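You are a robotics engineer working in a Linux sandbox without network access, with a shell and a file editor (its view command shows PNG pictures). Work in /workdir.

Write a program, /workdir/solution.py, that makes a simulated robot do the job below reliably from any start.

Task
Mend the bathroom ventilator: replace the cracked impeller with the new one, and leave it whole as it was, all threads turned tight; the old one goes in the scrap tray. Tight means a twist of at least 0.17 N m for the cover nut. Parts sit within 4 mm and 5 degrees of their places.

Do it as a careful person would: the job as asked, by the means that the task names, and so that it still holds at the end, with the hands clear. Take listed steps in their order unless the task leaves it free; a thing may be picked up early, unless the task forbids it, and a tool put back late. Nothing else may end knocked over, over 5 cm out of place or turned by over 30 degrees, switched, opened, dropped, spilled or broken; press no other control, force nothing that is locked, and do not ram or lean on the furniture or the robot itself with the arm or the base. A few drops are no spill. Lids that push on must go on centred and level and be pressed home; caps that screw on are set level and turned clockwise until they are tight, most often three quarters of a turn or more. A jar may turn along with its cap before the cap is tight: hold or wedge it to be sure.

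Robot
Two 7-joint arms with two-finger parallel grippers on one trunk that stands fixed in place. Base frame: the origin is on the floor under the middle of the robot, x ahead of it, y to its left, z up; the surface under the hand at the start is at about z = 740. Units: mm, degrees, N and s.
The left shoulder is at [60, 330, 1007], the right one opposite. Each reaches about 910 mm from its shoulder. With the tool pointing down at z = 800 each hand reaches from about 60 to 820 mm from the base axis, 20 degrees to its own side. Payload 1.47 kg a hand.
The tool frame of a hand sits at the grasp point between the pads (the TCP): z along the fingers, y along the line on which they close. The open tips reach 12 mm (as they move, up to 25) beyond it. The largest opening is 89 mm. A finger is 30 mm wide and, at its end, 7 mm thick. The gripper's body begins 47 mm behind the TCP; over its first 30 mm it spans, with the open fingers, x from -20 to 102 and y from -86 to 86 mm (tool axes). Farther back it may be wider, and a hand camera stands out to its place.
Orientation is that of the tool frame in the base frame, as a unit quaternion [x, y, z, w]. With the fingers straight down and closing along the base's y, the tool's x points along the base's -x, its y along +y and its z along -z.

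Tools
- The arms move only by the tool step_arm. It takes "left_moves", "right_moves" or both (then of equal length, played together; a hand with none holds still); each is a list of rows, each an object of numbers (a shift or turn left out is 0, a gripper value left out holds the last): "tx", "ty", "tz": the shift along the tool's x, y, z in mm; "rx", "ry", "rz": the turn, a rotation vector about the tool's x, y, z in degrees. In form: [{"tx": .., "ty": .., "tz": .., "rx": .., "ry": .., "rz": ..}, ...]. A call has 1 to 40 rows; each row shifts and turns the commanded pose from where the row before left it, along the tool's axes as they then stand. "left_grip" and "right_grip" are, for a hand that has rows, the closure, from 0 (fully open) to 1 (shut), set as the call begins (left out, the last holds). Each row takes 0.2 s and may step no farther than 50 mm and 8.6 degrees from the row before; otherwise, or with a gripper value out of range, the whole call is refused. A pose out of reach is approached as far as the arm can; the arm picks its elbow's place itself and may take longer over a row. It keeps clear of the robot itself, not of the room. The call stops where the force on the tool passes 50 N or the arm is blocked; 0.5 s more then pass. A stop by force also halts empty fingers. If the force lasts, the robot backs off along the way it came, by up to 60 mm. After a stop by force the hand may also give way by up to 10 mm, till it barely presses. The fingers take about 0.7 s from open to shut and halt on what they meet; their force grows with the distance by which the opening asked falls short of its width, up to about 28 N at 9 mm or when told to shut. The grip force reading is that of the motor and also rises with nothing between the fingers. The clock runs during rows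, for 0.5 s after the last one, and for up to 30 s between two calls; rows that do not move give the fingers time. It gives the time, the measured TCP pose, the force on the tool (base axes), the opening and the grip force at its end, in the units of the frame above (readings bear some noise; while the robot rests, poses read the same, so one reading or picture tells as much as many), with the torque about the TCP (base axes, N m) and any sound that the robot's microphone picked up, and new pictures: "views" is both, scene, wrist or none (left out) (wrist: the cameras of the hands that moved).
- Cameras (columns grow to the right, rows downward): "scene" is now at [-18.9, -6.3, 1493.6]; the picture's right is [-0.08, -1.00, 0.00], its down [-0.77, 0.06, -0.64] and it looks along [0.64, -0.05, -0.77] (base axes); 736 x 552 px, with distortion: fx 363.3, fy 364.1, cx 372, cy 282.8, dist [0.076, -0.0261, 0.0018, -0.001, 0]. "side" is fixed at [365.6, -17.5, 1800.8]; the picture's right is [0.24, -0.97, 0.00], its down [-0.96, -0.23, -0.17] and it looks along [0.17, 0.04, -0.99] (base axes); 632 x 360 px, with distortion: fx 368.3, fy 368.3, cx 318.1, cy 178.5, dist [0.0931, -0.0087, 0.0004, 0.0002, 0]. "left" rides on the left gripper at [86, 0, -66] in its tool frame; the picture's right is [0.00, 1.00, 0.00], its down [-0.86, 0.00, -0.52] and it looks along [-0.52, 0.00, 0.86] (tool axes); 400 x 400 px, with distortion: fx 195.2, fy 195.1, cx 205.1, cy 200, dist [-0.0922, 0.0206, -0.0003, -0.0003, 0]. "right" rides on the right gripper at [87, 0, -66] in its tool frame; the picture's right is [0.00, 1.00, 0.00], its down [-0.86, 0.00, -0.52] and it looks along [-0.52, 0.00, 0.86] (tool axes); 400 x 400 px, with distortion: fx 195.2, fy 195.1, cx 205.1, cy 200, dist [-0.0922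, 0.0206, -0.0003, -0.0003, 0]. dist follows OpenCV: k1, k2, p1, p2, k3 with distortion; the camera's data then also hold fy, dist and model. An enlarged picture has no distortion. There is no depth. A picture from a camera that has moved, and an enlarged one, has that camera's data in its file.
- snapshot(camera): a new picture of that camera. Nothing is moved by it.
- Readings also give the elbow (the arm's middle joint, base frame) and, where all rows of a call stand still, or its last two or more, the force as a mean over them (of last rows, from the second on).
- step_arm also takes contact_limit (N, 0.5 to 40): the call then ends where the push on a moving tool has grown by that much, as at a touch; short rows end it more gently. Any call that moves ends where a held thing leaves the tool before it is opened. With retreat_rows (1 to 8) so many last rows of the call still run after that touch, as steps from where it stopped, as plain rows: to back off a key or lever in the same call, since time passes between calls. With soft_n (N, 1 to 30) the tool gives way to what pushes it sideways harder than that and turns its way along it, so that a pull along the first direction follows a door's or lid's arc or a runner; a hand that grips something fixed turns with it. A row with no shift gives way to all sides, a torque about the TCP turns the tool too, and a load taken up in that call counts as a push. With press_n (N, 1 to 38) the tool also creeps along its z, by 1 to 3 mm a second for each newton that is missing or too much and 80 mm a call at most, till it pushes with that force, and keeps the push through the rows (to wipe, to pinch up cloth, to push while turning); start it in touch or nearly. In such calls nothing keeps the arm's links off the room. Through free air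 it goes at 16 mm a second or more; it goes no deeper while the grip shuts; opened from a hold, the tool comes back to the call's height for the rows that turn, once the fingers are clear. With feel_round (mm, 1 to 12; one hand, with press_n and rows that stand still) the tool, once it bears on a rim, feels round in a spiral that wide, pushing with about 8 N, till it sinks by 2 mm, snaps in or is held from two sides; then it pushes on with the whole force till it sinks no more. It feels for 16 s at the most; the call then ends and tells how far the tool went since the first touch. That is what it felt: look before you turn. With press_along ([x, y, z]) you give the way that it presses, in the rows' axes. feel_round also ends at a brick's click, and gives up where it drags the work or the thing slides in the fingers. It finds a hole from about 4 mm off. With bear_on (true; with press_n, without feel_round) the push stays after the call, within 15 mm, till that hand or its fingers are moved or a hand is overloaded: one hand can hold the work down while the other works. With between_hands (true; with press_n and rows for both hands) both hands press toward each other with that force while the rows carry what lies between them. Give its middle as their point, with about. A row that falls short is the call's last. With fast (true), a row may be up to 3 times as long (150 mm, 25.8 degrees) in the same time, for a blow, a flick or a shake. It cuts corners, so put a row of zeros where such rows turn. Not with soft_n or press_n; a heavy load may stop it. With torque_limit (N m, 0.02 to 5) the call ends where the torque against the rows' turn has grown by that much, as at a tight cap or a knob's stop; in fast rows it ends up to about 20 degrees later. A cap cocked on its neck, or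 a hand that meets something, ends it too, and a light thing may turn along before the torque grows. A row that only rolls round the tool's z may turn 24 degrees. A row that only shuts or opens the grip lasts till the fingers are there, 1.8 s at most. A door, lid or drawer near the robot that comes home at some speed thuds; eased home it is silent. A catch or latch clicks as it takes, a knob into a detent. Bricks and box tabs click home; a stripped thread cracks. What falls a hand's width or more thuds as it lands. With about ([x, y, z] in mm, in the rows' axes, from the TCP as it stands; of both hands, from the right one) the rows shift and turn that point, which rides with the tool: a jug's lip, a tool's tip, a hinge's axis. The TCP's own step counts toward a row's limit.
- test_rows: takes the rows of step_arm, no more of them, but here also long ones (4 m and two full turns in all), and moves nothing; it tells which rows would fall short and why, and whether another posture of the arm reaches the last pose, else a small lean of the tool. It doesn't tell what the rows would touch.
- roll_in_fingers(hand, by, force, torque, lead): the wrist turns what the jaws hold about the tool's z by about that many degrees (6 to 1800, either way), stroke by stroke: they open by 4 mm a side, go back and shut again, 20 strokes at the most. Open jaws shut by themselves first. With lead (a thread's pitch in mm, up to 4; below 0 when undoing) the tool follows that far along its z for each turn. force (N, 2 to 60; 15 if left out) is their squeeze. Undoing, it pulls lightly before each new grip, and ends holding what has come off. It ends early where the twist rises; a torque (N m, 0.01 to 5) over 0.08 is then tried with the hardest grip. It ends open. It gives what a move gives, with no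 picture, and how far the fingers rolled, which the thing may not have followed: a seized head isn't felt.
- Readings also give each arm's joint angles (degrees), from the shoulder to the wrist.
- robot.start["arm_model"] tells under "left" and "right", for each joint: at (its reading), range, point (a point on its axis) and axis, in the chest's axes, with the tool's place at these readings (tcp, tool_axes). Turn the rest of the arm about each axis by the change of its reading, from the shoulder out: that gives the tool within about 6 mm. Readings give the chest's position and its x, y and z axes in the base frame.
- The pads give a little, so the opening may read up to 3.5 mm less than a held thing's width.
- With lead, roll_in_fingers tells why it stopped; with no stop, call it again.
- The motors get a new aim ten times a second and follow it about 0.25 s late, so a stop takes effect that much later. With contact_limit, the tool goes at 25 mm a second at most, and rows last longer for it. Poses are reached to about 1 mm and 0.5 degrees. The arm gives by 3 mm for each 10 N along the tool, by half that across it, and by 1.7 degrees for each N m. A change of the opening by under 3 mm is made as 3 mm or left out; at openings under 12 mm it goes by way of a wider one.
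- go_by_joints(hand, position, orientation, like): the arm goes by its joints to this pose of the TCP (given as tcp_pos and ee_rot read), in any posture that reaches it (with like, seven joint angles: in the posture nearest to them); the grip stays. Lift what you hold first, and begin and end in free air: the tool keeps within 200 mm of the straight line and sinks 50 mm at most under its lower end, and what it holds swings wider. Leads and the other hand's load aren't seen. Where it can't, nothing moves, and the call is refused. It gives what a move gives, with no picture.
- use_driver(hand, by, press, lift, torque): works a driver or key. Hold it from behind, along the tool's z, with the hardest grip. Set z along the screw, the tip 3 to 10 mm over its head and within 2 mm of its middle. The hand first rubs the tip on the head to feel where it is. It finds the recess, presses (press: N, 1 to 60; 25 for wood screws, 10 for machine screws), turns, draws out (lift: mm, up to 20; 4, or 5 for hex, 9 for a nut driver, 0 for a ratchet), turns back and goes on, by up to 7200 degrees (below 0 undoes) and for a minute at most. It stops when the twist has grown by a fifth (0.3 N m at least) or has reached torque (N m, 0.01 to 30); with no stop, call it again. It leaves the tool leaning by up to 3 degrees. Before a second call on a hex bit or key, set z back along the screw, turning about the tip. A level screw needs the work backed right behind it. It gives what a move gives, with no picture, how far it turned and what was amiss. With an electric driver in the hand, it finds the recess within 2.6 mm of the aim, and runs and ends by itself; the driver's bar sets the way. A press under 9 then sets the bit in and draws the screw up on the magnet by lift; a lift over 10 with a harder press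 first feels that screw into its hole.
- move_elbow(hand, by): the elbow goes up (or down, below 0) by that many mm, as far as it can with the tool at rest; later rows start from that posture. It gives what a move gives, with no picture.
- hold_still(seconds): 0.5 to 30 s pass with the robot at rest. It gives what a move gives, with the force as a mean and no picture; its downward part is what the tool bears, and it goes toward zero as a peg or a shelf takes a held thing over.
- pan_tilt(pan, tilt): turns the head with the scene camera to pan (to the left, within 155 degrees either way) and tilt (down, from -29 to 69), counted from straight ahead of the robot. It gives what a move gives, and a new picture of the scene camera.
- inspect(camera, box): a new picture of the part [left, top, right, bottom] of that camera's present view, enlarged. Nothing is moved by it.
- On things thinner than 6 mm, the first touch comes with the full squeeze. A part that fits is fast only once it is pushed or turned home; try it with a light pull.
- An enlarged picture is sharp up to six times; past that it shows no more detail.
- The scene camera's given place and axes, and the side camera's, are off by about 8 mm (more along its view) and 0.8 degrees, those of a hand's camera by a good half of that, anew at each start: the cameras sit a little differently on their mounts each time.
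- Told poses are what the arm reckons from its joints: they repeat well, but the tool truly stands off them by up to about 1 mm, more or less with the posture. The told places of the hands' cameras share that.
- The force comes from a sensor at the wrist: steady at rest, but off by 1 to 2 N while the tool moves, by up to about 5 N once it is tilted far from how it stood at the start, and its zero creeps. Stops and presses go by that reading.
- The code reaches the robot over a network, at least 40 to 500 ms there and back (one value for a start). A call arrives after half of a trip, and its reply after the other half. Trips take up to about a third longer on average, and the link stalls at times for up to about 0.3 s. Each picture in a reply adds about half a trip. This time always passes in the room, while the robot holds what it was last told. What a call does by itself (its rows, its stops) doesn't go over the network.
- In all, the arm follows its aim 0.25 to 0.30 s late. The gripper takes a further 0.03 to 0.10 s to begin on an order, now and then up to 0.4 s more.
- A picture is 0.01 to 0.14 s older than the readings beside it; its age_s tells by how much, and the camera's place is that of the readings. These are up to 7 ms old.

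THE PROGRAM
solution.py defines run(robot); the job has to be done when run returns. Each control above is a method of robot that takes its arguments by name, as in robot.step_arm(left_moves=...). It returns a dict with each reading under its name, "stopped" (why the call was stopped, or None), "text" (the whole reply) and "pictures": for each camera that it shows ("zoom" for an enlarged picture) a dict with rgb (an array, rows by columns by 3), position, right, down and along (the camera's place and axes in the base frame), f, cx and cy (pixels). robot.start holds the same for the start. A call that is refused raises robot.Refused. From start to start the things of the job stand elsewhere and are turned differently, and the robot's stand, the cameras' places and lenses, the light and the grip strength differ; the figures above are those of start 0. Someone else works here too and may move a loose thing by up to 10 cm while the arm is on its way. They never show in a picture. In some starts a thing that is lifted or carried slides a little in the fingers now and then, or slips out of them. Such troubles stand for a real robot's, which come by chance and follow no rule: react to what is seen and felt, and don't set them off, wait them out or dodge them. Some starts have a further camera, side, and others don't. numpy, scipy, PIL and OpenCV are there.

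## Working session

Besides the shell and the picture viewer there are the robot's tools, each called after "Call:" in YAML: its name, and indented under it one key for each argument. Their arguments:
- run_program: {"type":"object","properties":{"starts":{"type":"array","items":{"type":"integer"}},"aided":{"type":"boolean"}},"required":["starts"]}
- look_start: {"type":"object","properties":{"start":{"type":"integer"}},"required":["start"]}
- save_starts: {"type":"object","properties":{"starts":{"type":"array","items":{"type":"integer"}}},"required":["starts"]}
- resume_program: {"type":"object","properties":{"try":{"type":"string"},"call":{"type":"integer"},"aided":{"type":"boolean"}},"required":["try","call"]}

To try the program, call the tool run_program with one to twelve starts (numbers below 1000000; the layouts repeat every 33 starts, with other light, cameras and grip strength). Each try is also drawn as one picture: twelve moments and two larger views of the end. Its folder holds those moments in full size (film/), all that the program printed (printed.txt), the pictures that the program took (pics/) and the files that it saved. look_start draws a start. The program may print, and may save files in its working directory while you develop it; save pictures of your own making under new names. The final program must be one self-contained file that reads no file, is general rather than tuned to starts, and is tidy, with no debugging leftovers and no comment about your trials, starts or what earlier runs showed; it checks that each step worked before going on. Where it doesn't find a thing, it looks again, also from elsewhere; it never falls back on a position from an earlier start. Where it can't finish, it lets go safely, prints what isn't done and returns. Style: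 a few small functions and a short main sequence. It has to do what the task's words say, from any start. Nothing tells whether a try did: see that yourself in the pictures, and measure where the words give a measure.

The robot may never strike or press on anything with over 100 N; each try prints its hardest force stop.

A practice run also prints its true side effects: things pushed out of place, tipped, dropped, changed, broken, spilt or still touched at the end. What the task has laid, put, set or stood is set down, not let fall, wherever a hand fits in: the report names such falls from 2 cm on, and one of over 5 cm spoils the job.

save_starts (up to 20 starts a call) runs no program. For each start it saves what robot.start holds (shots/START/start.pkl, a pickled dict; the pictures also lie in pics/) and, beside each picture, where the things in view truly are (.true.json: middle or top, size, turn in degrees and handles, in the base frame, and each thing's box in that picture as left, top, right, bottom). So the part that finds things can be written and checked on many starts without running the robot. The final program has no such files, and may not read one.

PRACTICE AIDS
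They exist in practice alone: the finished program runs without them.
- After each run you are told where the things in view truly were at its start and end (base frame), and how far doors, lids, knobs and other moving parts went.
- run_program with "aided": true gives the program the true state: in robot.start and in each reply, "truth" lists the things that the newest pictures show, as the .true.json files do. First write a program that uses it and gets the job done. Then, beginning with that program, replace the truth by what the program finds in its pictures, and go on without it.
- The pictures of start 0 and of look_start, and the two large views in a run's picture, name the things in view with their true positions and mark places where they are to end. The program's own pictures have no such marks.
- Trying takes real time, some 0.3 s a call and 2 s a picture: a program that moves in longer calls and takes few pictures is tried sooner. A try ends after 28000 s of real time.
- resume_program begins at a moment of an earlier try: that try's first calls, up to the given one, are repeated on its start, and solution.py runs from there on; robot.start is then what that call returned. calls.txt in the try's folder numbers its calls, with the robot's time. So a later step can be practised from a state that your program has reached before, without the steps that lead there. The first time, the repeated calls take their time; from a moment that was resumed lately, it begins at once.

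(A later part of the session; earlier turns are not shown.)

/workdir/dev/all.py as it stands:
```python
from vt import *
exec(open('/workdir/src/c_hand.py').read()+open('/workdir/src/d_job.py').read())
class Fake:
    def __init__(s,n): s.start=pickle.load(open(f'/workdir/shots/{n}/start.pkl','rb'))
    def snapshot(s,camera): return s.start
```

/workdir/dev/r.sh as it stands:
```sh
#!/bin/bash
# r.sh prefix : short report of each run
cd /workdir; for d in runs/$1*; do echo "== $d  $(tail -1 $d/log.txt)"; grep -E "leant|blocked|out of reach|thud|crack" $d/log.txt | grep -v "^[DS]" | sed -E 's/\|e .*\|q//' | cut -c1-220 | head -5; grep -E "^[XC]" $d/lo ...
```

Call:
run_program:
  starts: [2,3,4,5,6,8,10,11]
  aided: true

```text
start 2: the program ran to its end; ended at 964 s after 498 calls; force stops 0; side effects: none; picture: runs/025_start2/film.png
truly, at the start (base frame, mm): new impeller middle [603.0, 232.0, 762.0], turned -77.0 degrees; inlet ring middle [645.0, 90.0, 814.0], turned -90.0 degrees; dust filter middle [645.0, 90.0, 829.0], turned -90.0 degrees; louvred cover middle [645.0, 90.0, 836.0], turned -90.0 degrees; cover nut middle [586.0, 149.0, 855.0], turned -90.0 degrees; cover nut middle [704.0, 31.0, 855.0], turned -90.0 degrees; scrap top [550.0, -136.0, 753.0], turned 160.0 degrees; scrap tray middle [550.0, -136.0, 762.0], turned 160.0 degrees; ventilator housing middle [645.0, 84.0, 807.0], turned -90.0 degrees; work board middle [615.0, 90.0, 744.0], turned -90.0 degrees; letter box door of flat 7 middle [512.0, -496.0, 1007.0], turned to 0.0 degrees (shut 0.0, open 88.0); letter flap of flat 7 middle [512.0, -496.0, 1040.0], turned to -0.0 degrees (shut 0.0, open 80.0); letter box lock of flat 7 middle [412.0, -510.0,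 990.0], turned to 0.0 degrees (shut 0.0, open 90.0); letter box door of flat 5 middle [512.0, -496.0, 1132.0], turned to 0.0 degrees (shut 0.0, open 88.0); letter box door of flat 8 middle [242.0, -496.0, 1007.0], turned to 0.0 degrees (shut 0.0, open 88.0)
truly, at the end (base frame, mm): new impeller middle [646.0, 91.0, 784.0], turned -120.0 degrees; inlet ring middle [645.0, 89.0, 814.0], turned -88.0 degrees; dust filter middle [647.0, 89.0, 829.0], turned -91.0 degrees; louvred cover middle [647.0, 89.0, 836.0], turned -90.0 degrees; cover nut middle [587.0, 149.0, 855.0], turned -19.0 degrees; cover nut middle [704.0, 31.0, 855.0], turned 43.0 degrees; cracked impeller middle [554.0, -136.0, 766.0], turned -179.0 degrees; scrap top [550.0, -136.0, 753.0], turned 160.0 degrees; letter box door of flat 8 middle [242.0, -496.0, 1007.0], turned to 0.0 degrees (shut 0.0, open 88.0); letter flap of flat 8 middle [242.0, -496.0, 1040.0], turned to -0.0 degrees (shut 0.0, open 80.0); letter box lock of flat 7 middle [412.0, -510.0, 990.0], turned to 0.0 degrees (shut 0.0, open 90.0); letter box door of flat 7 middle [512.0, -496.0, 1007.0], turned to 0.0 degrees (shut 0.0, open 88.0); letter flap of flat 7 middle [512.0, -496.0, 1040.0], turned to -0.0 degrees (shut 0.0, open 80.0); letter box door of flat 5 middle [512.0, -496.0, 1132.0], turned to 0.0 degrees (shut 0.0, open 88.0); scrap tray middle [550.0, -136.0, 762.0], turned 160.0 degrees; ventilator housing middle [646.0, 84.0, 807.0], turned -90.0 degrees
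truly, parts that move: letter box door of flat 7 turns from 0 (shut) to 88 (open) degrees: 0 at the start, 0 to 0 on the way, 0 at the end; letter flap of flat 7 turns from 0 (shut) to 80 (open) degrees: -0 at the start, -0 to -0 on the way, -0 at the end; letter box lock of flat 7 turns from 0 (shut) to 90 (open) degrees: 0 at the start, 0 to 0 on the way, 0 at the end; letter box door of flat 5 turns from 0 (shut) to 88 (open) degrees: 0 at the start, 0 to 0 on the way, 0 at the end; letter box door of flat 8 turns from 0 (shut) to 88 (open) degrees: 0 at the start, 0 to 0 on the way, 0 at the end; letter flap of flat 8 turns from 0 (shut) to 80 (open) degrees: -0 at the start, -0 to -0 on the way, -0 at the end
put on inlet ring: the inlet ring does not sit right
put on inlet ring: the inlet ring does not sit right

start 3: the program ran to its end; ended at 813 s after 428 calls; force stops 0; side effects: none; picture: runs/025_start3/film.png
truly, at the start (base frame, mm): new impeller middle [425.0, 121.0, 753.0], turned 29.0 degrees; inlet ring middle [695.0, 140.0, 814.0], turned -90.0 degrees; dust filter middle [695.0, 140.0, 829.0], turned -90.0 degrees; louvred cover middle [695.0, 140.0, 836.0], turned -90.0 degrees; cover nut middle [636.0, 199.0, 855.0], turned -90.0 degrees; cover nut middle [754.0, 81.0, 855.0], turned -90.0 degrees; scrap top [605.0, -200.0, 753.0], turned -90.0 degrees; letter box door of flat 6 middle [292.0, -446.0, 1132.0], turned to 0.0 degrees (shut 0.0, open 88.0); letter flap of flat 6 middle [292.0, -446.0, 1165.0], turned to -0.0 degrees (shut 0.0, open 80.0); letter flap of flat 8 middle [292.0, -446.0, 1040.0], turned to -0.0 degrees (shut 0.0, open 80.0); letter box lock of flat 5 middle [462.0, -460.0, 1115.0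], turned to 0.0 degrees (shut 0.0, open 90.0); letter box door of flat 8 middle [292.0, -446.0, 1007.0], turned to 0.0 degrees (shut 0.0, open 88.0); letter box lock of flat 7 middle [462.0, -460.0, 990.0], turned to 0.0 degrees (shut 0.0, open 90.0); letter box door of flat 5 middle [562.0, -446.0, 1132.0], turned to 0.0 degrees (shut 0.0, open 88.0); letter flap of flat 5 middle [562.0, -446.0, 1165.0], turned to -0.0 degrees (shut 0.0, open 80.0); letter flap of flat 7 middle [562.0, -446.0, 1040.0], turned to -0.0 degrees (shut 0.0, open 80.0)
truly, at the end (base frame, mm): new impeller middle [694.0, 140.0, 784.0], turned 28.0 degrees; inlet ring middle [695.0, 140.0, 814.0], turned -89.0 degrees; dust filter middle [696.0, 139.0, 829.0], turned -89.0 degrees; louvred cover middle [696.0, 140.0, 836.0], turned -90.0 degrees; cover nut middle [636.0, 199.0, 855.0], turned 32.0 degrees; cover nut middle [754.0, 81.0, 855.0], turned -31.0 degrees; cracked impeller middle [607.0, -203.0, 766.0], turned 180.0 degrees; scrap top [605.0, -200.0, 753.0], turned -90.0 degrees; letter box door of flat 8 middle [292.0, -446.0, 1007.0], turned to 0.0 degrees (shut 0.0, open 88.0); letter flap of flat 8 middle [292.0, -446.0, 1040.0], turned to -0.0 degrees (shut 0.0, open 80.0); letter box door of flat 6 middle [292.0, -446.0, 1132.0], turned to 0.0 degrees (shut 0.0, open 88.0); letter flap of flat 6 middle [292.0, -446.0, 1165.0], turned to -0.0 degrees (shut 0.0, open 80.0); letter box lock of flat 7 middle [462.0, -460.0, 990.0], turned to 0.0 degrees (shut 0.0, open 90.0); letter box lock of flat 8 middle [192.0, -460.0, 990.0], turned to 0.0 degrees (shut 0.0, open 90.0); letter box lock of flat 5 middle [462.0, -460.0, 1115.0], turned to 0.0 degrees (shut 0.0, open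 90.0); letter box lock of flat 6 middle [192.0, -460.0, 1115.0], turned to 0.0 degrees (shut 0.0, open 90.0)
truly, parts that move: letter box door of flat 6 turns from 0 (shut) to 88 (open) degrees: 0 at the start, 0 to 0 on the way, 0 at the end; letter flap of flat 6 turns from 0 (shut) to 80 (open) degrees: -0 at the start, -0 to -0 on the way, -0 at the end; letter flap of flat 8 turns from 0 (shut) to 80 (open) degrees: -0 at the start, -0 to -0 on the way, -0 at the end; letter box lock of flat 5 turns from 0 (shut) to 90 (open) degrees: 0 at the start, 0 to 0 on the way, 0 at the end; letter box door of flat 8 turns from 0 (shut) to 88 (open) degrees: 0 at the start, 0 to 0 on the way, 0 at the end; letter box lock of flat 7 turns from 0 (shut) to 90 (open) degrees: 0 at the start, 0 to 0 on the way, 0 at the end; letter box door of flat 5 turns from 0 (shut) to 88 (open) degrees: 0 at the start, 0 to 0 on the way, 0 at the end; letter flap of flat 5 turns from 0 (shut) to 80 (open) degrees: -0 at the start, -0 to -0 on the way, -0 at the end

start 4: the program ran to its end; ended at 789 s after 431 calls; force stops 0; side effects: none; picture: runs/025_start4/film.png
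truly, at the start (base frame, mm): new impeller middle [466.0, -64.0, 762.0], turned 70.0 degrees; inlet ring middle [645.0, 90.0, 814.0], turned -90.0 degrees; dust filter middle [645.0, 90.0, 829.0], turned -90.0 degrees; louvred cover middle [645.0, 90.0, 836.0], turned -90.0 degrees; cover nut middle [586.0, 149.0, 855.0], turned -90.0 degrees; cover nut middle [704.0, 31.0, 855.0], turned -90.0 degrees; scrap top [555.0, -250.0, 753.0], turned -90.0 degrees; letter box lock of flat 5 middle [412.0, -510.0, 1115.0], turned to 0.0 degrees (shut 0.0, open 90.0); letter box door of flat 6 middle [242.0, -496.0, 1132.0], turned to 0.0 degrees (shut 0.0, open 88.0); letter flap of flat 8 middle [242.0, -496.0, 1040.0], turned to -0.0 degrees (shut 0.0, open 80.0); letter box door of flat 5 middle [512.0, -496.0, 1132.0], turned to 0.0 degrees (shut 0.0, open 88.0); letter flap of flat 6 middle [242.0, -496.0, 1165.0], turned to -0.0 degrees (shut 0.0, open 80.0); letter box lock of flat 7 middle [412.0, -510.0, 990.0], turned to 0.0 degrees (shut 0.0, open 90.0); letter box door of flat 8 middle [242.0, -496.0, 1007.0], turned to 0.0 degrees (shut 0.0, open 88.0); letter flap of flat 7 middle [512.0, -496.0, 1040.0], turned to -0.0 degrees (shut 0.0, open 80.0); letter flap of flat 5 middle [512.0, -496.0, 1165.0], turned to -0.0 degrees (shut 0.0, open 80.0)
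truly, at the end (base frame, mm): new impeller middle [646.0, 91.0, 784.0], turned -155.0 degrees; inlet ring middle [645.0, 90.0, 814.0], turned -89.0 degrees; dust filter middle [647.0, 90.0, 829.0], turned -90.0 degrees; louvred cover middle [646.0, 90.0, 836.0], turned -90.0 degrees; cover nut middle [586.0, 149.0, 855.0], turned -28.0 degrees; cover nut middle [704.0, 31.0, 855.0], turned -7.0 degrees; cracked impeller middle [558.0, -250.0, 766.0], turned 175.0 degrees; scrap top [555.0, -250.0, 753.0], turned -90.0 degrees; letter box door of flat 8 middle [242.0, -496.0, 1007.0], turned to 0.0 degrees (shut 0.0, open 88.0); letter flap of flat 8 middle [242.0, -496.0, 1040.0], turned to -0.0 degrees (shut 0.0, open 80.0); letter box lock of flat 7 middle [412.0, -510.0, 990.0], turned to 0.0 degrees (shut 0.0, open 90.0); letter box door of flat 6 middle [242.0, -496.0, 1132.0], turned to 0.0 degrees (shut 0.0, open 88.0); letter box lock of flat 5 middle [412.0, -510.0, 1115.0], turned to 0.0 degrees (shut 0.0, open 90.0); letter flap of flat 6 middle [242.0, -496.0, 1165.0], turned to -0.0 degrees (shut 0.0, open 80.0); letter box door of flat 7 middle [512.0, -496.0, 1007.0], turned to 0.0 degrees (shut 0.0, open 88.0); letter flap of flat 7 middle [512.0, -496.0, 1040.0], turned to -0.0 degrees (shut 0.0, open 80.0)
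truly, parts that move: letter box lock of flat 5 turns from 0 (shut) to 90 (open) degrees: 0 at the start, 0 to 0 on the way, 0 at the end; letter box door of flat 6 turns from 0 (shut) to 88 (open) degrees: 0 at the start, 0 to 0 on the way, 0 at the end; letter flap of flat 8 turns from 0 (shut) to 80 (open) degrees: -0 at the start, -0 to -0 on the way, -0 at the end; letter box door of flat 5 turns from 0 (shut) to 88 (open) degrees: 0 at the start, 0 to 0 on the way, 0 at the end; letter flap of flat 6 turns from 0 (shut) to 80 (open) degrees: -0 at the start, -0 to -0 on the way, -0 at the end; letter box lock of flat 7 turns from 0 (shut) to 90 (open) degrees: 0 at the start, 0 to 0 on the way, 0 at the end; letter box door of flat 8 turns from 0 (shut) to 88 (open) degrees: 0 at the start, 0 to 0 on the way, 0 at the end; letter flap of flat 7 turns from 0 (shut) to 80 (open) degrees: -0 at the start, -0 to -0 on the way, -0 at the end

start 5: the program ran to its end; ended at 1054 s after 539 calls; force stops 0; side effects: none; picture: runs/025_start5/film.png
truly, at the start (base frame, mm): new impeller middle [493.0, 111.0, 761.0], turned 119.0 degrees; inlet ring middle [695.0, 140.0, 814.0], turned -90.0 degrees; dust filter middle [695.0, 140.0, 829.0], turned -90.0 degrees; louvred cover middle [695.0, 140.0, 836.0], turned -90.0 degrees; cover nut middle [636.0, 199.0, 855.0], turned -90.0 degrees; cover nut middle [754.0, 81.0, 855.0], turned -90.0 degrees; scrap top [605.0, -200.0, 753.0], turned -90.0 degrees; scrap tray middle [605.0, -200.0, 762.0], turned -90.0 degrees; letter box lock of flat 7 middle [462.0, -460.0, 990.0], turned to 0.0 degrees (shut 0.0, open 90.0); letter box lock of flat 5 middle [462.0, -460.0, 1115.0], turned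 to 0.0 degrees (shut 0.0, open 90.0); letter flap of flat 7 middle [562.0, -446.0, 1040.0], turned to -0.0 degrees (shut 0.0, open 80.0); letter box door of flat 7 middle [562.0, -446.0, 1007.0], turned to 0.0 degrees (shut 0.0, open 88.0); letter box door of flat 5 middle [562.0, -446.0, 1132.0], turned to 0.0 degrees (shut 0.0, open 88.0); letter flap of flat 8 middle [292.0, -446.0, 1040.0], turned to -0.0 degrees (shut 0.0, open 80.0); letter box door of flat 8 middle [292.0, -446.0, 1007.0], turned to 0.0 degrees (shut 0.0, open 88.0); letter flap of flat 5 middle [562.0, -446.0, 1165.0], turned to -0.0 degrees (shut 0.0, open 80.0)
truly, at the end (base frame, mm): new impeller middle [692.0, 140.0, 784.0], turned -17.0 degrees; inlet ring middle [693.0, 139.0, 814.0], turned -90.0 degrees; dust filter middle [694.0, 140.0, 829.0], turned -91.0 degrees; louvred cover middle [693.0, 139.0, 836.0], turned -91.0 degrees; cover nut middle [635.0, 199.0, 855.0], turned 33.0 degrees; cover nut middle [752.0, 80.0, 855.0], turned 68.0 degrees; cracked impeller middle [607.0, -202.0, 766.0], turned 176.0 degrees; scrap top [605.0, -200.0, 753.0], turned -90.0 degrees; letter box door of flat 8 middle [292.0, -446.0, 1007.0], turned to 0.0 degrees (shut 0.0, open 88.0); letter flap of flat 8 middle [292.0, -446.0, 1040.0], turned to -0.0 degrees (shut 0.0, open 80.0); letter box door of flat 6 middle [292.0, -446.0, 1132.0], turned to 0.0 degrees (shut 0.0, open 88.0); letter flap of flat 6 middle [292.0, -446.0, 1165.0], turned to -0.0 degrees (shut 0.0, open 80.0); letter box lock of flat 8 middle [192.0, -460.0, 990.0], turned to 0.0 degrees (shut 0.0, open 90.0); letter box lock of flat 5 middle [462.0, -460.0, 1115.0], turned to 0.0 degrees (shut 0.0, open 90.0); letter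 box lock of flat 6 middle [192.0, -460.0, 1115.0], turned to 0.0 degrees (shut 0.0, open 90.0); letter box door of flat 7 middle [562.0, -446.0, 1007.0], turned to 0.0 degrees (shut 0.0, open 88.0)
truly, parts that move: letter box lock of flat 7 turns from 0 (shut) to 90 (open) degrees: 0 at the start, 0 to 0 on the way, 0 at the end; letter box lock of flat 5 turns from 0 (shut) to 90 (open) degrees: 0 at the start, 0 to 0 on the way, 0 at the end; letter flap of flat 7 turns from 0 (shut) to 80 (open) degrees: -0 at the start, -0 to -0 on the way, -0 at the end; letter box door of flat 7 turns from 0 (shut) to 88 (open) degrees: 0 at the start, 0 to 0 on the way, 0 at the end; letter box door of flat 5 turns from 0 (shut) to 88 (open) degrees: 0 at the start, 0 to 0 on the way, 0 at the end; letter flap of flat 8 turns from 0 (shut) to 80 (open) degrees: -0 at the start, -0 to -0 on the way, -0 at the end; letter box door of flat 8 turns from 0 (shut) to 88 (open) degrees: 0 at the start, 0 to 0 on the way, 0 at the end; letter flap of flat 5 turns from 0 (shut) to 80 (open) degrees: -0 at the start, -0 to -0 on the way, -0 at the end
put on inlet ring: the inlet ring does not sit right
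put on dust filter: the dust filter does not sit right
put on cover: the cover did not go into its seat
put on far cover nut: the far cover nut does not sit right
put on far cover nut: the far cover nut is stuck

start 6: the program ran to its end; ended at 957 s after 483 calls; force stops 0; side effects: none; picture: runs/025_start6/film.png
truly, at the start (base frame, mm): new impeller middle [518.0, 65.0, 762.0], turned -136.0 degrees; inlet ring middle [695.0, 140.0, 814.0], turned -90.0 degrees; dust filter middle [695.0, 140.0, 829.0], turned -90.0 degrees; louvred cover middle [695.0, 140.0, 836.0], turned -90.0 degrees; cover nut middle [636.0, 199.0, 855.0], turned -90.0 degrees; cover nut middle [754.0, 81.0, 855.0], turned -90.0 degrees; scrap top [605.0, -200.0, 753.0], turned -90.0 degrees; letter box lock of flat 5 middle [462.0, -460.0, 1115.0], turned to 0.0 degrees (shut 0.0, open 90.0); letter box lock of flat 7 middle [462.0, -460.0, 990.0], turned to 0.0 degrees (shut 0.0, open 90.0); letter flap of flat 7 middle [562.0, -446.0, 1040.0], turned to -0.0 degrees (shut 0.0, open 80.0); letter box door of flat 7 middle [562.0, -446.0, 1007.0], turned to 0.0 degrees (shut 0.0, open 88.0); letter box door of flat 5 middle [562.0, -446.0, 1132.0], turned to 0.0 degrees (shut 0.0, open 88.0); scrap tray middle [605.0, -200.0, 762.0], turned -90.0 degrees; letter flap of flat 8 middle [292.0, -446.0, 1040.0], turned to -0.0 degrees (shut 0.0, open 80.0); letter box door of flat 8 middle [292.0, -446.0, 1007.0], turned to 0.0 degrees (shut 0.0, open 88.0); letter flap of flat 5 middle [562.0, -446.0, 1165.0], turned to -0.0 degrees (shut 0.0, open 80.0)
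truly, at the end (base frame, mm): new impeller middle [696.0, 139.0, 784.0], turned 88.0 degrees; inlet ring middle [696.0, 140.0, 814.0], turned -89.0 degrees; dust filter middle [697.0, 140.0, 829.0], turned -89.0 degrees; louvred cover middle [696.0, 140.0, 836.0], turned -90.0 degrees; cover nut middle [637.0, 199.0, 855.0], turned 34.0 degrees; cover nut middle [755.0, 81.0, 855.0], turned -36.0 degrees; cracked impeller middle [606.0, -202.0, 766.0], turned -179.0 degrees; scrap top [605.0, -200.0, 753.0], turned -90.0 degrees; letter box door of flat 8 middle [292.0, -446.0, 1007.0], turned to 0.0 degrees (shut 0.0, open 88.0); letter flap of flat 8 middle [292.0, -446.0, 1040.0], turned to -0.0 degrees (shut 0.0, open 80.0); letter box door of flat 6 middle [292.0, -446.0, 1132.0], turned to 0.0 degrees (shut 0.0, open 88.0); letter flap of flat 6 middle [292.0, -446.0, 1165.0], turned to -0.0 degrees (shut 0.0, open 80.0); letter box lock of flat 7 middle [462.0, -460.0, 990.0], turned to 0.0 degrees (shut 0.0, open 90.0); letter box lock of flat 8 middle [192.0, -460.0, 990.0], turned to 0.0 degrees (shut 0.0, open 90.0); letter box lock of flat 5 middle [462.0, -460.0, 1115.0], turned to 0.0 degrees (shut 0.0, open 90.0); letter box lock of flat 6 middle [192.0, -460.0, 1115.0], turned to 0.0 degrees (shut 0.0, open 90.0)
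truly, parts that move: letter box lock of flat 5 turns from 0 (shut) to 90 (open) degrees: 0 at the start, 0 to 0 on the way, 0 at the end; letter box lock of flat 7 turns from 0 (shut) to 90 (open) degrees: 0 at the start, 0 to 0 on the way, 0 at the end; letter flap of flat 7 turns from 0 (shut) to 80 (open) degrees: -0 at the start, -0 to -0 on the way, -0 at the end; letter box door of flat 7 turns from 0 (shut) to 88 (open) degrees: 0 at the start, 0 to 0 on the way, 0 at the end; letter box door of flat 5 turns from 0 (shut) to 88 (open) degrees: 0 at the start, 0 to 0 on the way, 0 at the end; letter flap of flat 8 turns from 0 (shut) to 80 (open) degrees: -0 at the start, -0 to -0 on the way, -0 at the end; letter box door of flat 8 turns from 0 (shut) to 88 (open) degrees: 0 at the start, 0 to 0 on the way, 0 at the end; letter flap of flat 5 turns from 0 (shut) to 80 (open) degrees: -0 at the start, -0 to -0 on the way, -0 at the end
put on inlet ring: the inlet ring does not sit right
put on far cover nut: the far cover nut slipped out of the fingers

start 8: the program ran to its end; ended at 880 s after 481 calls; force stops 0; side effects: none; picture: runs/025_start8/film.png
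truly, at the start (base frame, mm): new impeller middle [535.0, 69.0, 762.0], turned 91.0 degrees; inlet ring middle [695.0, 140.0, 814.0], turned -90.0 degrees; dust filter middle [695.0, 140.0, 829.0], turned -90.0 degrees; louvred cover middle [695.0, 140.0, 836.0], turned -90.0 degrees; cover nut middle [636.0, 199.0, 855.0], turned -90.0 degrees; cover nut middle [754.0, 81.0, 855.0], turned -90.0 degrees; scrap top [605.0, -200.0, 753.0], turned -90.0 degrees; letter flap of flat 8 middle [292.0, -446.0, 1040.0], turned to -0.0 degrees (shut 0.0, open 80.0); letter box door of flat 8 middle [292.0, -446.0, 1007.0], turned to 0.0 degrees (shut 0.0, open 88.0); letter box door of flat 6 middle [292.0, -446.0, 1132.0], turned to 0.0 degrees (shut 0.0, open 88.0); letter flap of flat 6 middle [292.0, -446.0, 1165.0], turned to -0.0 degrees (shut 0.0, open 80.0); letter box lock of flat 5 middle [462.0, -460.0, 1115.0], turned to 0.0 degrees (shut 0.0, open 90.0); letter box lock of flat 7 middle [462.0, -460.0, 990.0], turned to 0.0 degrees (shut 0.0, open 90.0); scrap tray middle [605.0, -200.0, 762.0], turned -90.0 degrees; ventilator housing middle [695.0, 134.0, 807.0], turned -90.0 degrees; letter flap of flat 7 middle [562.0, -446.0, 1040.0], turned to -0.0 degrees (shut 0.0, open 80.0)
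truly, at the end (base frame, mm): new impeller middle [694.0, 141.0, 784.0], turned -45.0 degrees; inlet ring middle [694.0, 139.0, 815.0], turned -89.0 degrees; dust filter middle [696.0, 139.0, 830.0], turned -90.0 degrees; louvred cover middle [696.0, 139.0, 836.0], turned -90.0 degrees; cover nut middle [636.0, 199.0, 855.0], turned 34.0 degrees; cover nut middle [754.0, 81.0, 855.0], turned -32.0 degrees; cracked impeller middle [607.0, -201.0, 766.0], turned -179.0 degrees; scrap top [605.0, -200.0, 753.0], turned -90.0 degrees; letter box door of flat 8 middle [292.0, -446.0, 1007.0], turned to 0.0 degrees (shut 0.0, open 88.0); letter flap of flat 8 middle [292.0, -446.0, 1040.0], turned to -0.0 degrees (shut 0.0, open 80.0); letter box door of flat 6 middle [292.0, -446.0, 1132.0], turned to 0.0 degrees (shut 0.0, open 88.0); letter flap of flat 6 middle [292.0, -446.0, 1165.0], turned to -0.0 degrees (shut 0.0, open 80.0); letter box lock of flat 7 middle [462.0, -460.0, 990.0], turned to 0.0 degrees (shut 0.0, open 90.0); letter box lock of flat 8 middle [192.0, -460.0, 990.0], turned to 0.0 degrees (shut 0.0, open 90.0); letter box lock of flat 5 middle [462.0, -460.0, 1115.0], turned to 0.0 degrees (shut 0.0, open 90.0); letter box lock of flat 6 middle [192.0, -460.0, 1115.0], turned to 0.0 degrees (shut 0.0, open 90.0)
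truly, parts that move: letter flap of flat 8 turns from 0 (shut) to 80 (open) degrees: -0 at the start, -0 to -0 on the way, -0 at the end; letter box door of flat 8 turns from 0 (shut) to 88 (open) degrees: 0 at the start, 0 to 0 on the way, 0 at the end; letter box door of flat 6 turns from 0 (shut) to 88 (open) degrees: 0 at the start, 0 to 0 on the way, 0 at the end; letter flap of flat 6 turns from 0 (shut) to 80 (open) degrees: -0 at the start, -0 to -0 on the way, -0 at the end; letter box lock of flat 5 turns from 0 (shut) to 90 (open) degrees: 0 at the start, 0 to 0 on the way, 0 at the end; letter box lock of flat 7 turns from 0 (shut) to 90 (open) degrees: 0 at the start, 0 to 0 on the way, 0 at the end; letter flap of flat 7 turns from 0 (shut) to 80 (open) degrees: -0 at the start, -0 to -0 on the way, -0 at the end; letter box door of flat 7 turns from 0 (shut) to 88 (open) degrees: 0 at the start, 0 to 0 on the way, 0 at the end
put on inlet ring: the inlet ring does not sit right
put on inlet ring: the inlet ring does not sit right

start 10: the program ran to its end; ended at 949 s after 514 calls; force stops 0; side effects: none; picture: runs/025_start10/film.png
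truly, at the start (base frame, mm): new impeller middle [500.0, -118.0, 762.0], turned 14.0 degrees; inlet ring middle [645.0, 40.0, 814.0], turned -90.0 degrees; dust filter middle [645.0, 40.0, 829.0], turned -90.0 degrees; louvred cover middle [645.0, 40.0, 836.0], turned -90.0 degrees; cover nut middle [586.0, 99.0, 855.0], turned -90.0 degrees; cover nut middle [704.0, -19.0, 855.0], turned -90.0 degrees; scrap top [555.0, -300.0, 753.0], turned -90.0 degrees; letter box lock of flat 5 middle [412.0, -560.0, 1115.0], turned to 0.0 degrees (shut 0.0, open 90.0); letter box door of flat 6 middle [242.0, -546.0, 1132.0], turned to 0.0 degrees (shut 0.0, open 88.0); letter flap of flat 6 middle [242.0, -546.0, 1165.0], turned to -0.0 degrees (shut 0.0, open 80.0); letter flap of flat 8 middle [242.0, -546.0, 1040.0], turned to -0.0 degrees (shut 0.0, open 80.0); letter box door of flat 5 middle [512.0, -546.0, 1132.0], turned to 0.0 degrees (shut 0.0, open 88.0); letter flap of flat 5 middle [512.0, -546.0, 1165.0], turned to -0.0 degrees (shut 0.0, open 80.0); letter box door of flat 8 middle [242.0, -546.0, 1007.0], turned to 0.0 degrees (shut 0.0, open 88.0); letter flap of flat 7 middle [512.0, -546.0, 1040.0], turned to -0.0 degrees (shut 0.0, open 80.0); letter box lock of flat 7 middle [412.0, -560.0, 990.0], turned to 0.0 degrees (shut 0.0, open 90.0)
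truly, at the end (base frame, mm): new impeller middle [643.0, 41.0, 784.0], turned 14.0 degrees; inlet ring middle [644.0, 40.0, 815.0], turned -89.0 degrees; dust filter middle [645.0, 40.0, 830.0], turned -88.0 degrees; louvred cover middle [645.0, 42.0, 836.0], turned -90.0 degrees; cover nut middle [585.0, 101.0, 855.0], turned -23.0 degrees; cover nut middle [703.0, -17.0, 855.0], turned 41.0 degrees; cracked impeller middle [558.0, -302.0, 766.0], turned 174.0 degrees; scrap top [555.0, -300.0, 753.0], turned -90.0 degrees; letter box door of flat 8 middle [242.0, -546.0, 1007.0], turned to 0.0 degrees (shut 0.0, open 88.0); letter flap of flat 8 middle [242.0, -546.0, 1040.0], turned to -0.0 degrees (shut 0.0, open 80.0); letter box lock of flat 7 middle [412.0, -560.0, 990.0], turned to 0.0 degrees (shut 0.0, open 90.0); letter box door of flat 6 middle [242.0, -546.0, 1132.0], turned to 0.0 degrees (shut 0.0, open 88.0); letter box lock of flat 5 middle [412.0, -560.0, 1115.0], turned to 0.0 degrees (shut 0.0, open 90.0); letter flap of flat 6 middle [242.0, -546.0, 1165.0], turned to -0.0 degrees (shut 0.0, open 80.0); letter box door of flat 7 middle [512.0, -546.0, 1007.0], turned to 0.0 degrees (shut 0.0, open 88.0); letter flap of flat 7 middle [512.0, -546.0, 1040.0], turned to -0.0 degrees (shut 0.0, open 80.0)
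truly, parts that move: letter box lock of flat 5 turns from 0 (shut) to 90 (open) degrees: 0 at the start, 0 to 0 on the way, 0 at the end; letter box door of flat 6 turns from 0 (shut) to 88 (open) degrees: 0 at the start, 0 to 0 on the way, 0 at the end; letter flap of flat 6 turns from 0 (shut) to 80 (open) degrees: -0 at the start, -0 to -0 on the way, -0 at the end; letter flap of flat 8 turns from 0 (shut) to 80 (open) degrees: -0 at the start, -0 to -0 on the way, -0 at the end; letter box door of flat 5 turns from 0 (shut) to 88 (open) degrees: 0 at the start, 0 to 0 on the way, 0 at the end; letter flap of flat 5 turns from 0 (shut) to 80 (open) degrees: -0 at the start, -0 to -0 on the way, -0 at the end; letter box door of flat 8 turns from 0 (shut) to 88 (open) degrees: 0 at the start, 0 to 0 on the way, 0 at the end; letter flap of flat 7 turns from 0 (shut) to 80 (open) degrees: -0 at the start, -0 to -0 on the way, -0 at the end
put on inlet ring: the inlet ring does not sit right
put on inlet ring: the inlet ring does not sit right
put on dust filter: the dust filter did not go into its seat
put on dust filter: the dust filter does not sit right
put on dust filter: the dust filter did not go into its seat

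start 11: the program ran to its end; ended at 850 s after 439 calls; force stops 0; side effects: none; picture: runs/025_start11/film.png
truly, at the start (base frame, mm): new impeller middle [530.0, 58.0, 762.0], turned 15.0 degrees; inlet ring middle [695.0, 140.0, 814.0], turned -90.0 degrees; dust filter middle [695.0, 140.0, 829.0], turned -90.0 degrees; louvred cover middle [695.0, 140.0, 836.0], turned -90.0 degrees; cover nut middle [636.0, 199.0, 855.0], turned -90.0 degrees; cover nut middle [754.0, 81.0, 855.0], turned -90.0 degrees; scrap top [605.0, -200.0, 753.0], turned -90.0 degrees; scrap tray middle [605.0, -200.0, 762.0], turned -90.0 degrees; letter box lock of flat 7 middle [462.0, -460.0, 990.0], turned to 0.0 degrees (shut 0.0, open 90.0); letter flap of flat 7 middle [562.0, -446.0, 1040.0], turned to -0.0 degrees (shut 0.0, open 80.0); letter box lock of flat 5 middle [462.0, -460.0, 1115.0], turned to 0.0 degrees (shut 0.0, open 90.0); letter box door of flat 7 middle [562.0, -446.0, 1007.0], turned to 0.0 degrees (shut 0.0, open 88.0); letter box door of flat 5 middle [562.0, -446.0, 1132.0], turned to 0.0 degrees (shut 0.0, open 88.0); letter flap of flat 8 middle [292.0, -446.0, 1040.0], turned to -0.0 degrees (shut 0.0, open 80.0); letter box door of flat 8 middle [292.0, -446.0, 1007.0], turned to 0.0 degrees (shut 0.0, open 88.0); letter box door of flat 6 middle [292.0, -446.0, 1132.0], turned to 0.0 degrees (shut 0.0, open 88.0)
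truly, at the end (base frame, mm): new impeller middle [695.0, 140.0, 784.0], turned -119.0 degrees; inlet ring middle [695.0, 138.0, 814.0], turned -90.0 degrees; dust filter middle [696.0, 138.0, 829.0], turned -90.0 degrees; louvred cover middle [695.0, 139.0, 836.0], turned -90.0 degrees; cover nut middle [636.0, 198.0, 855.0], turned 29.0 degrees; cover nut middle [754.0, 80.0, 855.0], turned -23.0 degrees; cracked impeller middle [608.0, -205.0, 766.0], turned -180.0 degrees; scrap top [605.0, -200.0, 753.0], turned -90.0 degrees; letter box door of flat 8 middle [292.0, -446.0, 1007.0], turned to 0.0 degrees (shut 0.0, open 88.0); letter flap of flat 8 middle [292.0, -446.0, 1040.0], turned to -0.0 degrees (shut 0.0, open 80.0); letter box door of flat 6 middle [292.0, -446.0, 1132.0], turned to 0.0 degrees (shut 0.0, open 88.0); letter flap of flat 6 middle [292.0, -446.0, 1165.0], turned to -0.0 degrees (shut 0.0, open 80.0); letter box lock of flat 8 middle [192.0, -460.0, 990.0], turned to 0.0 degrees (shut 0.0, open 90.0); letter box lock of flat 5 middle [462.0, -460.0, 1115.0], turned to 0.0 degrees (shut 0.0, open 90.0); letter box lock of flat 6 middle [192.0, -460.0, 1115.0], turned to 0.0 degrees (shut 0.0, open 90.0); letter box door of flat 7 middle [562.0, -446.0, 1007.0], turned to 0.0 degrees (shut 0.0, open 88.0)
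truly, parts that move: letter box lock of flat 7 turns from 0 (shut) to 90 (open) degrees: 0 at the start, 0 to 0 on the way, 0 at the end; letter flap of flat 7 turns from 0 (shut) to 80 (open) degrees: -0 at the start, -0 to -0 on the way, -0 at the end; letter box lock of flat 5 turns from 0 (shut) to 90 (open) degrees: 0 at the start, 0 to 0 on the way, 0 at the end; letter box door of flat 7 turns from 0 (shut) to 88 (open) degrees: 0 at the start, 0 to 0 on the way, 0 at the end; letter box door of flat 5 turns from 0 (shut) to 88 (open) degrees: 0 at the start, 0 to 0 on the way, 0 at the end; letter flap of flat 8 turns from 0 (shut) to 80 (open) degrees: -0 at the start, -0 to -0 on the way, -0 at the end; letter box door of flat 8 turns from 0 (shut) to 88 (open) degrees: 0 at the start, 0 to 0 on the way, 0 at the end; letter box door of flat 6 turns from 0 (shut) to 88 (open) degrees: 0 at the start, 0 to 0 on the way, 0 at the end
```

```bash
cd /workdir && dev/r.sh 025; for s in 2 10; do echo == $s; awk '/^S .* put_on \[.inlet ring/{p=1} /^S .* put_on \[.dust/{p=0} p' runs/025_start$s/log.txt | grep -E "^D|feel_into|^X" | sed -E 's/\|q .*//' | cut -c1-250; done
```

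```text
== runs/025_start10  END real 1272
C 0.58 -1.47 0.61 -0.61 -0.31 -0.26 644.82 40.07 809.00 -89.92 0.00 0.00
X 271 the inlet ring does not sit right
X 287 the inlet ring does not sit right
X 332 the dust filter did not go into its seat
X 341 the dust filter does not sit right
X 370 the dust filter did not go into its seat
 | .. | . | . | . | . | ................. | . | ................. | . | . | ... | ...
== runs/025_start11  END real 1112
C 2.74 1.66 4.13 0.16 -0.01 -0.00 694.81 139.69 809.00 -90.05 0.00 0.00
 | . | .. | . | . | . | ... | .
== runs/025_start2  END real 1290
C -0.06 -1.44 0.17 -0.05 -0.65 0.23 645.67 90.11 809.00 -89.68 0.00 0.00
X 292 the inlet ring does not sit right
X 314 the inlet ring does not sit right
 | ..... | ..... | . | ....... | . | . | . | ............. | ........
== runs/025_start3  END real 1097
C 0.51 4.52 2.47 -0.12 -0.25 0.46 694.95 140.19 809.00 -89.98 0.00 0.00
 | . | . | . | . | .. | ..... | ...
== runs/025_start4  END real 1047
C -0.82 -1.76 -4.50 -0.32 0.18 0.02 643.63 89.72 809.00 -89.83 0.00 0.00
 | .. | ..... | . | . | . | . | ...
== runs/025_start5  END real 1426
C 2.68 -2.70 1.10 -0.02 0.10 -0.17 695.16 140.25 809.00 -90.00 0.00 0.00
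X 270 the inlet ring does not sit right
X 302 the dust filter does not sit right
X 347 the cover did not go into its seat
X 392 the far cover nut does not sit right
X 405 the far cover nut is stuck
 | .. | . | . | . | . | . | ................. | . | ... | ... | .....
== runs/025_start6  END real 1248
C 1.22 2.86 -4.26 0.25 -0.26 -0.00 694.77 139.37 809.00 -90.04 0.00 0.00
X 292 the inlet ring does not sit right
X 370 the far cover nut slipped out of the fingers
 | . | .. | .. | . | . | . | ... | ...
== runs/025_start8  END real 1174
C -0.36 -2.08 9.04 0.16 0.37 0.05 693.91 139.91 809.00 -90.07 0.00 0.00
X 292 the inlet ring does not sit right
X 308 the inlet ring does not sit right
 | . | ..... | . | . | . | . | . | ..... | .
== 2
D 278 inlet ring 0.91 354.3 270.5 740.0 -90.3 -0.0 0.0 |d -0.2 -0.3 0.0 -0.0 -0.0 0.0 |free -0.2 -0.2 0.3 -0.0 0.3 0.3 |true 354 270 749 tilt 0 yaw -90.0 err 0.3 0.5 0.0 0.1s
D 285 housing 0.94 626.4 101.1 749.0 -0.5 0.0 -0.0 |d 0.4 0.0 0.0 0.0 0.0 -0.0 |free 0.3 -0.1 0.5 0.1 0.4 -0.3 |true 625 95 807 tilt 0 yaw -91.0 err 1.4 6.1 -28.0 0.1s
D 287 inlet ring 0.83 626.6 101.3 850.1 -90.6 0.2 0.0 |d 0.8 1.1 0.0 0.0 -0.0 0.0 |free -1.0 -0.7 0.8 0.0 0.3 0.2 |true 626 100 859 tilt 0 yaw -90.0 err 0.6 1.3 0.1 0.2s
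M 289 551 l put_on/feel_into @ 627.1 101.1 806.3 -90.5 0.2 0.4 |e 0.7 0.0 5.3 -0.0 |F 0.0 -0.5 0.0 |T -0.01 |w 17.1 
D 292 inlet ring 0.91 626.1 100.4 806.6 -90.5 1.6 0.8 |d -0.3 -0.6 1.6 -0.0 1.6 0.8 |free -0.0 -0.0 0.0 -0.0 -0.0 -0.0 |true 626 100 815 tilt 1 yaw -90.0 err -0.1 0.7 0.6 0.2s
X 292 the inlet ring does not sit right
D 294 inlet ring 0.92 626.2 100.8 806.6 -90.5 1.6 0.8 |d 0.1 0.4 0.0 0.0 -0.0 0.0 |free -0.1 -0.1 0.2 0.0 0.0 0.0 |true 626 100 815 tilt 1 yaw -90.0 err 0.0 1.1 0.6 0.4s
D 301 housing 0.94 626.7 101.1 749.0 -0.4 0.0 -0.0 |d 0.3 -0.0 0.0 0.1 0.0 -0.0 |free 0.4 -0.2 0.6 0.1 0.4 -0.4 |true 626 95 807 tilt 0 yaw -91.0 err 0.7 6.1 -28.0 0.1s
D 303 inlet ring 0.82 627.3 102.5 850.4 -90.2 -0.0 0.0 |d 0.2 1.2 0.0 -0.0 -0.0 0.0 |free -0.4 -0.3 0.3 -0.0 0.2 0.2 |true 627 101 859 tilt 0 yaw -88.0 err 0.3 1.5 0.4 0.1s
M 305 573 l put_on/feel_into @ 626.8 100.4 807.9 -90.1 0.1 0.1 |e 0.1 -0.7 6.9 0.3 |F 0.4 -0.4 0.4 |T -0.01 |w 17.1 
M 306 575 l put_on/feel_into @ 628.6 102.2 807.6 -90.5 0.1 0.2 |e 1.3 0.2 6.6 -0.1 |F -0.2 -0.4 1.3 |T -0.01 |w 17.1 
M 307 578 l put_on/feel_into @ 624.4 101.9 808.0 -90.5 -0.3 -0.2 |e -1.0 1.0 7.0 -0.1 |F 0.2 -0.6 0.6 |T 0.00 |w 17.1 
M 308 580 l put_on/feel_into @ 628.1 98.8 808.1 -90.5 0.2 -0.1 |e 0.2 -0.8 7.1 -0.1 |F 0.2 -0.1 1.1 |T -0.01 |w 17.1 
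M 309 583 l put_on/feel_into @ 626.4 104.0 807.7 -90.4 0.0 -0.2 |e 0.1 0.4 6.7 -0.0 |F 0.3 -0.5 -0.2 |T -0.01 |w 17.1 
M 310 586 l put_on/feel_into @ 625.0 98.1 808.4 -90.4 -0.0 0.2 |e -0.6 -0.5 7.4 -0.0 |F 0.5 0.1 0.5 |T 0.01 |w 17.1 
M 311 589 l put_on/feel_into @ 629.9 102.1 806.2 -90.3 -0.0 0.5 |e 1.1 0.2 5.2 0.1 |F 0.1 0.1 1.6 |T 0.02 |w 17.1 
D 314 inlet ring 0.90 629.6 100.9 807.2 -90.4 0.4 2.4 |d 2.9 -0.1 2.2 -0.0 0.4 2.4 |free 0.0 0.0 -0.0 -0.0 -0.0 -0.0 |true 629 100 816 tilt 2 yaw -89.0 err 0.2 1.0 0.2 0.1s
X 314 the inlet ring does not sit right
D 316 inlet ring 0.90 629.8 101.2 807.2 -90.4 0.4 2.4 |d 0.2 0.3 0.0 0.0 -0.0 0.0 |free -0.1 -0.1 0.1 0.0 -0.0 0.0 |true 629 100 816 tilt 2 yaw -89.0 err 0.5 1.2 0.2 0.2s
D 323 housing 0.94 626.6 101.1 749.0 -0.5 0.0 -0.0 |d -0.1 0.1 0.0 -0.1 0.0 -0.0 |free 0.3 -0.2 0.6 0.1 0.4 -0.4 |true 626 95 807 tilt 0 yaw -91.0 err 0.6 6.1 -28.0 0.1s
D 325 inlet ring 0.85 625.5 101.8 848.0 -90.5 -0.1 -0.2 |d 0.1 0.8 -0.0 0.0 0.0 -0.0 |free -0.3 -0.3 0.4 0.0 0.3 -0.3 |true 625 100 857 tilt 1 yaw -89.0 err 0.5 1.8 -0.0 0.1s
M 327 612 l put_on/feel_into @ 626.1 101.3 806.2 -90.5 0.3 -0.2 |e -0.5 0.2 5.2 -0.0 |F 0.2 -0.1 0.0 |T 0.00 |w 17.1 
D 330 inlet ring 0.88 626.7 101.6 805.0 -90.5 -0.0 0.0 |d 0.1 0.5 0.0 -0.0 -0.0 0.0 |free -0.6 -0.6 0.9 -0.0 0.3 0.3 |true 626 100 814 tilt 0 yaw -89.0 err 0.7 1.6 0.0 0.2s
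== 10
D 257 inlet ring 0.87 536.3 379.7 749.0 -89.9 0.0 -0.0 |d 0.3 0.5 -0.0 -0.0 0.0 -0.0 |free 0.1 0.1 -0.1 0.0 0.0 0.1 |true 537 380 758 tilt 0 yaw -90.0 err -0.7 -0.3 -0.0 0.1s
D 264 housing 0.95 606.9 61.1 749.0 0.1 0.0 -0.0 |d 0.4 -0.1 0.0 0.0 0.0 -0.0 |free 0.1 -0.1 -0.1 0.0 0.2 -0.1 |true 607 55 807 tilt 0 yaw -90.0 err -0.1 6.1 -28.0 0.1s
D 266 inlet ring 0.78 606.8 61.5 850.0 -89.8 -0.3 0.0 |d -0.3 0.7 -1.4 0.0 -0.1 0.0 |free -0.0 0.0 -0.0 -0.0 -0.0 -0.0 |true 607 61 859 tilt 0 yaw -90.0 err -0.2 0.5 0.0 0.1s
M 268 495 l put_on/feel_into @ 608.0 61.2 805.7 -89.9 0.2 0.5 |e 1.2 0.0 4.7 0.0 |F -1.3 0.2 0.9 |T 0.01 |w 17.3 
D 271 inlet ring 0.93 607.8 60.5 806.1 -89.9 0.7 1.3 |d 0.9 -0.6 1.1 -0.0 0.7 1.3 |free -0.0 -0.0 0.0 -0.0 0.0 0.0 |true 608 60 815 tilt 1 yaw -90.0 err -0.4 0.6 0.1 0.2s
X 271 the inlet ring does not sit right
D 273 inlet ring 0.91 608.2 60.7 806.1 -89.9 0.7 1.3 |d 0.4 0.2 0.0 0.0 -0.0 0.0 |free -0.1 -0.1 0.1 0.0 0.0 0.1 |true 608 60 815 tilt 1 yaw -90.0 err -0.0 0.8 0.1 0.1s
D 280 housing 0.94 607.1 61.1 749.0 0.1 0.0 -0.0 |d 0.2 -0.1 0.0 -0.0 0.0 -0.0 |free 0.1 -0.0 -0.1 0.0 0.2 -0.0 |true 607 55 807 tilt 0 yaw -90.0 err 0.1 6.1 -28.0 0.3s
D 282 inlet ring 0.79 606.7 61.0 850.0 -90.1 -0.2 -0.0 |d -1.0 0.3 0.0 -0.0 -0.0 0.0 |free 0.3 0.3 -0.4 0.0 -0.4 0.1 |true 607 61 858 tilt 1 yaw -90.0 err -0.3 -0.1 1.0 0.1s
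M 284 515 l put_on/feel_into @ 607.8 60.6 806.6 -90.0 0.5 0.6 |e 0.8 -0.5 5.6 -0.1 |F -0.9 0.2 -0.7 |T 0.01 |w 17.3 
D 287 inlet ring 0.92 609.6 60.5 806.8 -89.9 0.7 2.2 |d 2.5 -0.6 1.8 0.0 0.7 2.2 |free 0.0 0.0 0.0 0.0 0.0 0.0 |true 609 60 816 tilt 2 yaw -90.0 err 0.3 0.6 -0.2 0.1s
X 287 the inlet ring does not sit right
D 289 inlet ring 0.88 609.7 60.5 806.8 -89.9 0.7 2.2 |d 0.1 -0.0 0.0 0.0 -0.0 0.0 |free -0.0 -0.0 0.0 -0.0 0.0 0.0 |true 609 60 816 tilt 2 yaw -90.0 err 0.4 0.6 -0.2 0.2s
D 296 housing 0.95 607.0 60.9 749.0 0.1 0.0 -0.0 |d -0.0 -0.2 0.0 0.0 0.0 -0.0 |free 0.0 -0.0 0.1 0.0 0.1 -0.1 |true 607 55 807 tilt 0 yaw -90.0 err 0.0 5.9 -28.0 0.1s
D 298 inlet ring 0.80 607.4 61.1 849.1 -89.8 -0.2 0.3 |d -0.4 1.0 -1.4 -0.0 -0.1 0.0 |free 0.0 0.0 -0.0 0.0 -0.0 0.0 |true 608 60 858 tilt 0 yaw -90.0 err -0.6 1.0 0.1 0.1s
M 300 536 l put_on/feel_into @ 606.7 60.8 806.1 -89.7 0.2 -0.1 |e -0.3 -0.1 5.1 0.3 |F -0.6 0.2 -0.4 |T 0.00 |w 17.3 
D 303 inlet ring 0.91 607.6 60.0 806.0 -89.9 1.4 0.6 |d 0.5 -0.9 1.0 -0.0 1.4 0.6 |free 0.0 0.0 -0.0 -0.0 -0.0 0.0 |true 607 60 815 tilt 1 yaw -90.0 err 0.5 0.2 -0.0 0.1s
```

```bash
cd /workdir; cat dev/ov.py; cat dev/l.sh
```

```text
# ov.py run call call ... : overlays of logged detections
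from all import *
PARTS={p.name:p for p in (NUT,COVER,FILTER,RING,CAP,NEW,OLD,HOUSING,TRAY)}
def case(run,n):
    d=sorted(glob.glob(f'/workdir/runs/{run.rstrip(chr(47))}*'))[0]
    place,clear,name,guess,a,k,pose,truth,idx=pickle.load(open(f'{d}/d{int(n):03d}.pkl','rb'))
    v=View({**idx[1],'rgb':cv2.imdecode(idx[0],1)} if type(idx)==tuple else pic(sorted([f for f in glob.glob(f'{d}/pics/*.png') if '/000_' not in f],key=lambda f:int(f.split('/')[-1].split('_')[0]))[idx]),np.zeros(6));v.place=place;v.clear=cv2.imdecode(clear,0)
    return v,PARTS[name.replace('near ','').replace('far ','')],guess,a,k,pose,truth
if __name__=='__main__':
    ims=[]
    for n in sys.argv[2:]:
        v,part,guess,a,k,pose,truth=case(sys.argv[1],n);ims.append(draw(v,part,pose,n))
    sheet(ims,min(len(ims),4),400)
#!/bin/bash
# l.sh run from to [kinds] [cols]
cd /workdir; awk -v a=$2 -v b=$3 -v k="^[${4:-MDSX}]" '$1~k && $2>=a && $2<=b' $(ls -d runs/$1 2>/dev/null || ls -d runs/$1* | head -1)/log.txt | sed -E 's/(^| )-?0\.0( |$)/ 0 /g; s/(^| )-?0\.0( |$)/ 0 /g; s/ tilt 0 yaw/ yaw/; s/ [0-9.]*s$//; s/in row ([0-9]+) \((left|right) hand\): the/r\1/; s/on the tool changed by as much as//' | sed -E "${Q:-s/\|q [-0-9 ]+//}" | sed -E "s,^M ([0-9]+) [0-9]+ ([lr]) [a-z_]*/,\1\2 ," | cut -c1-${5:-190}
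```

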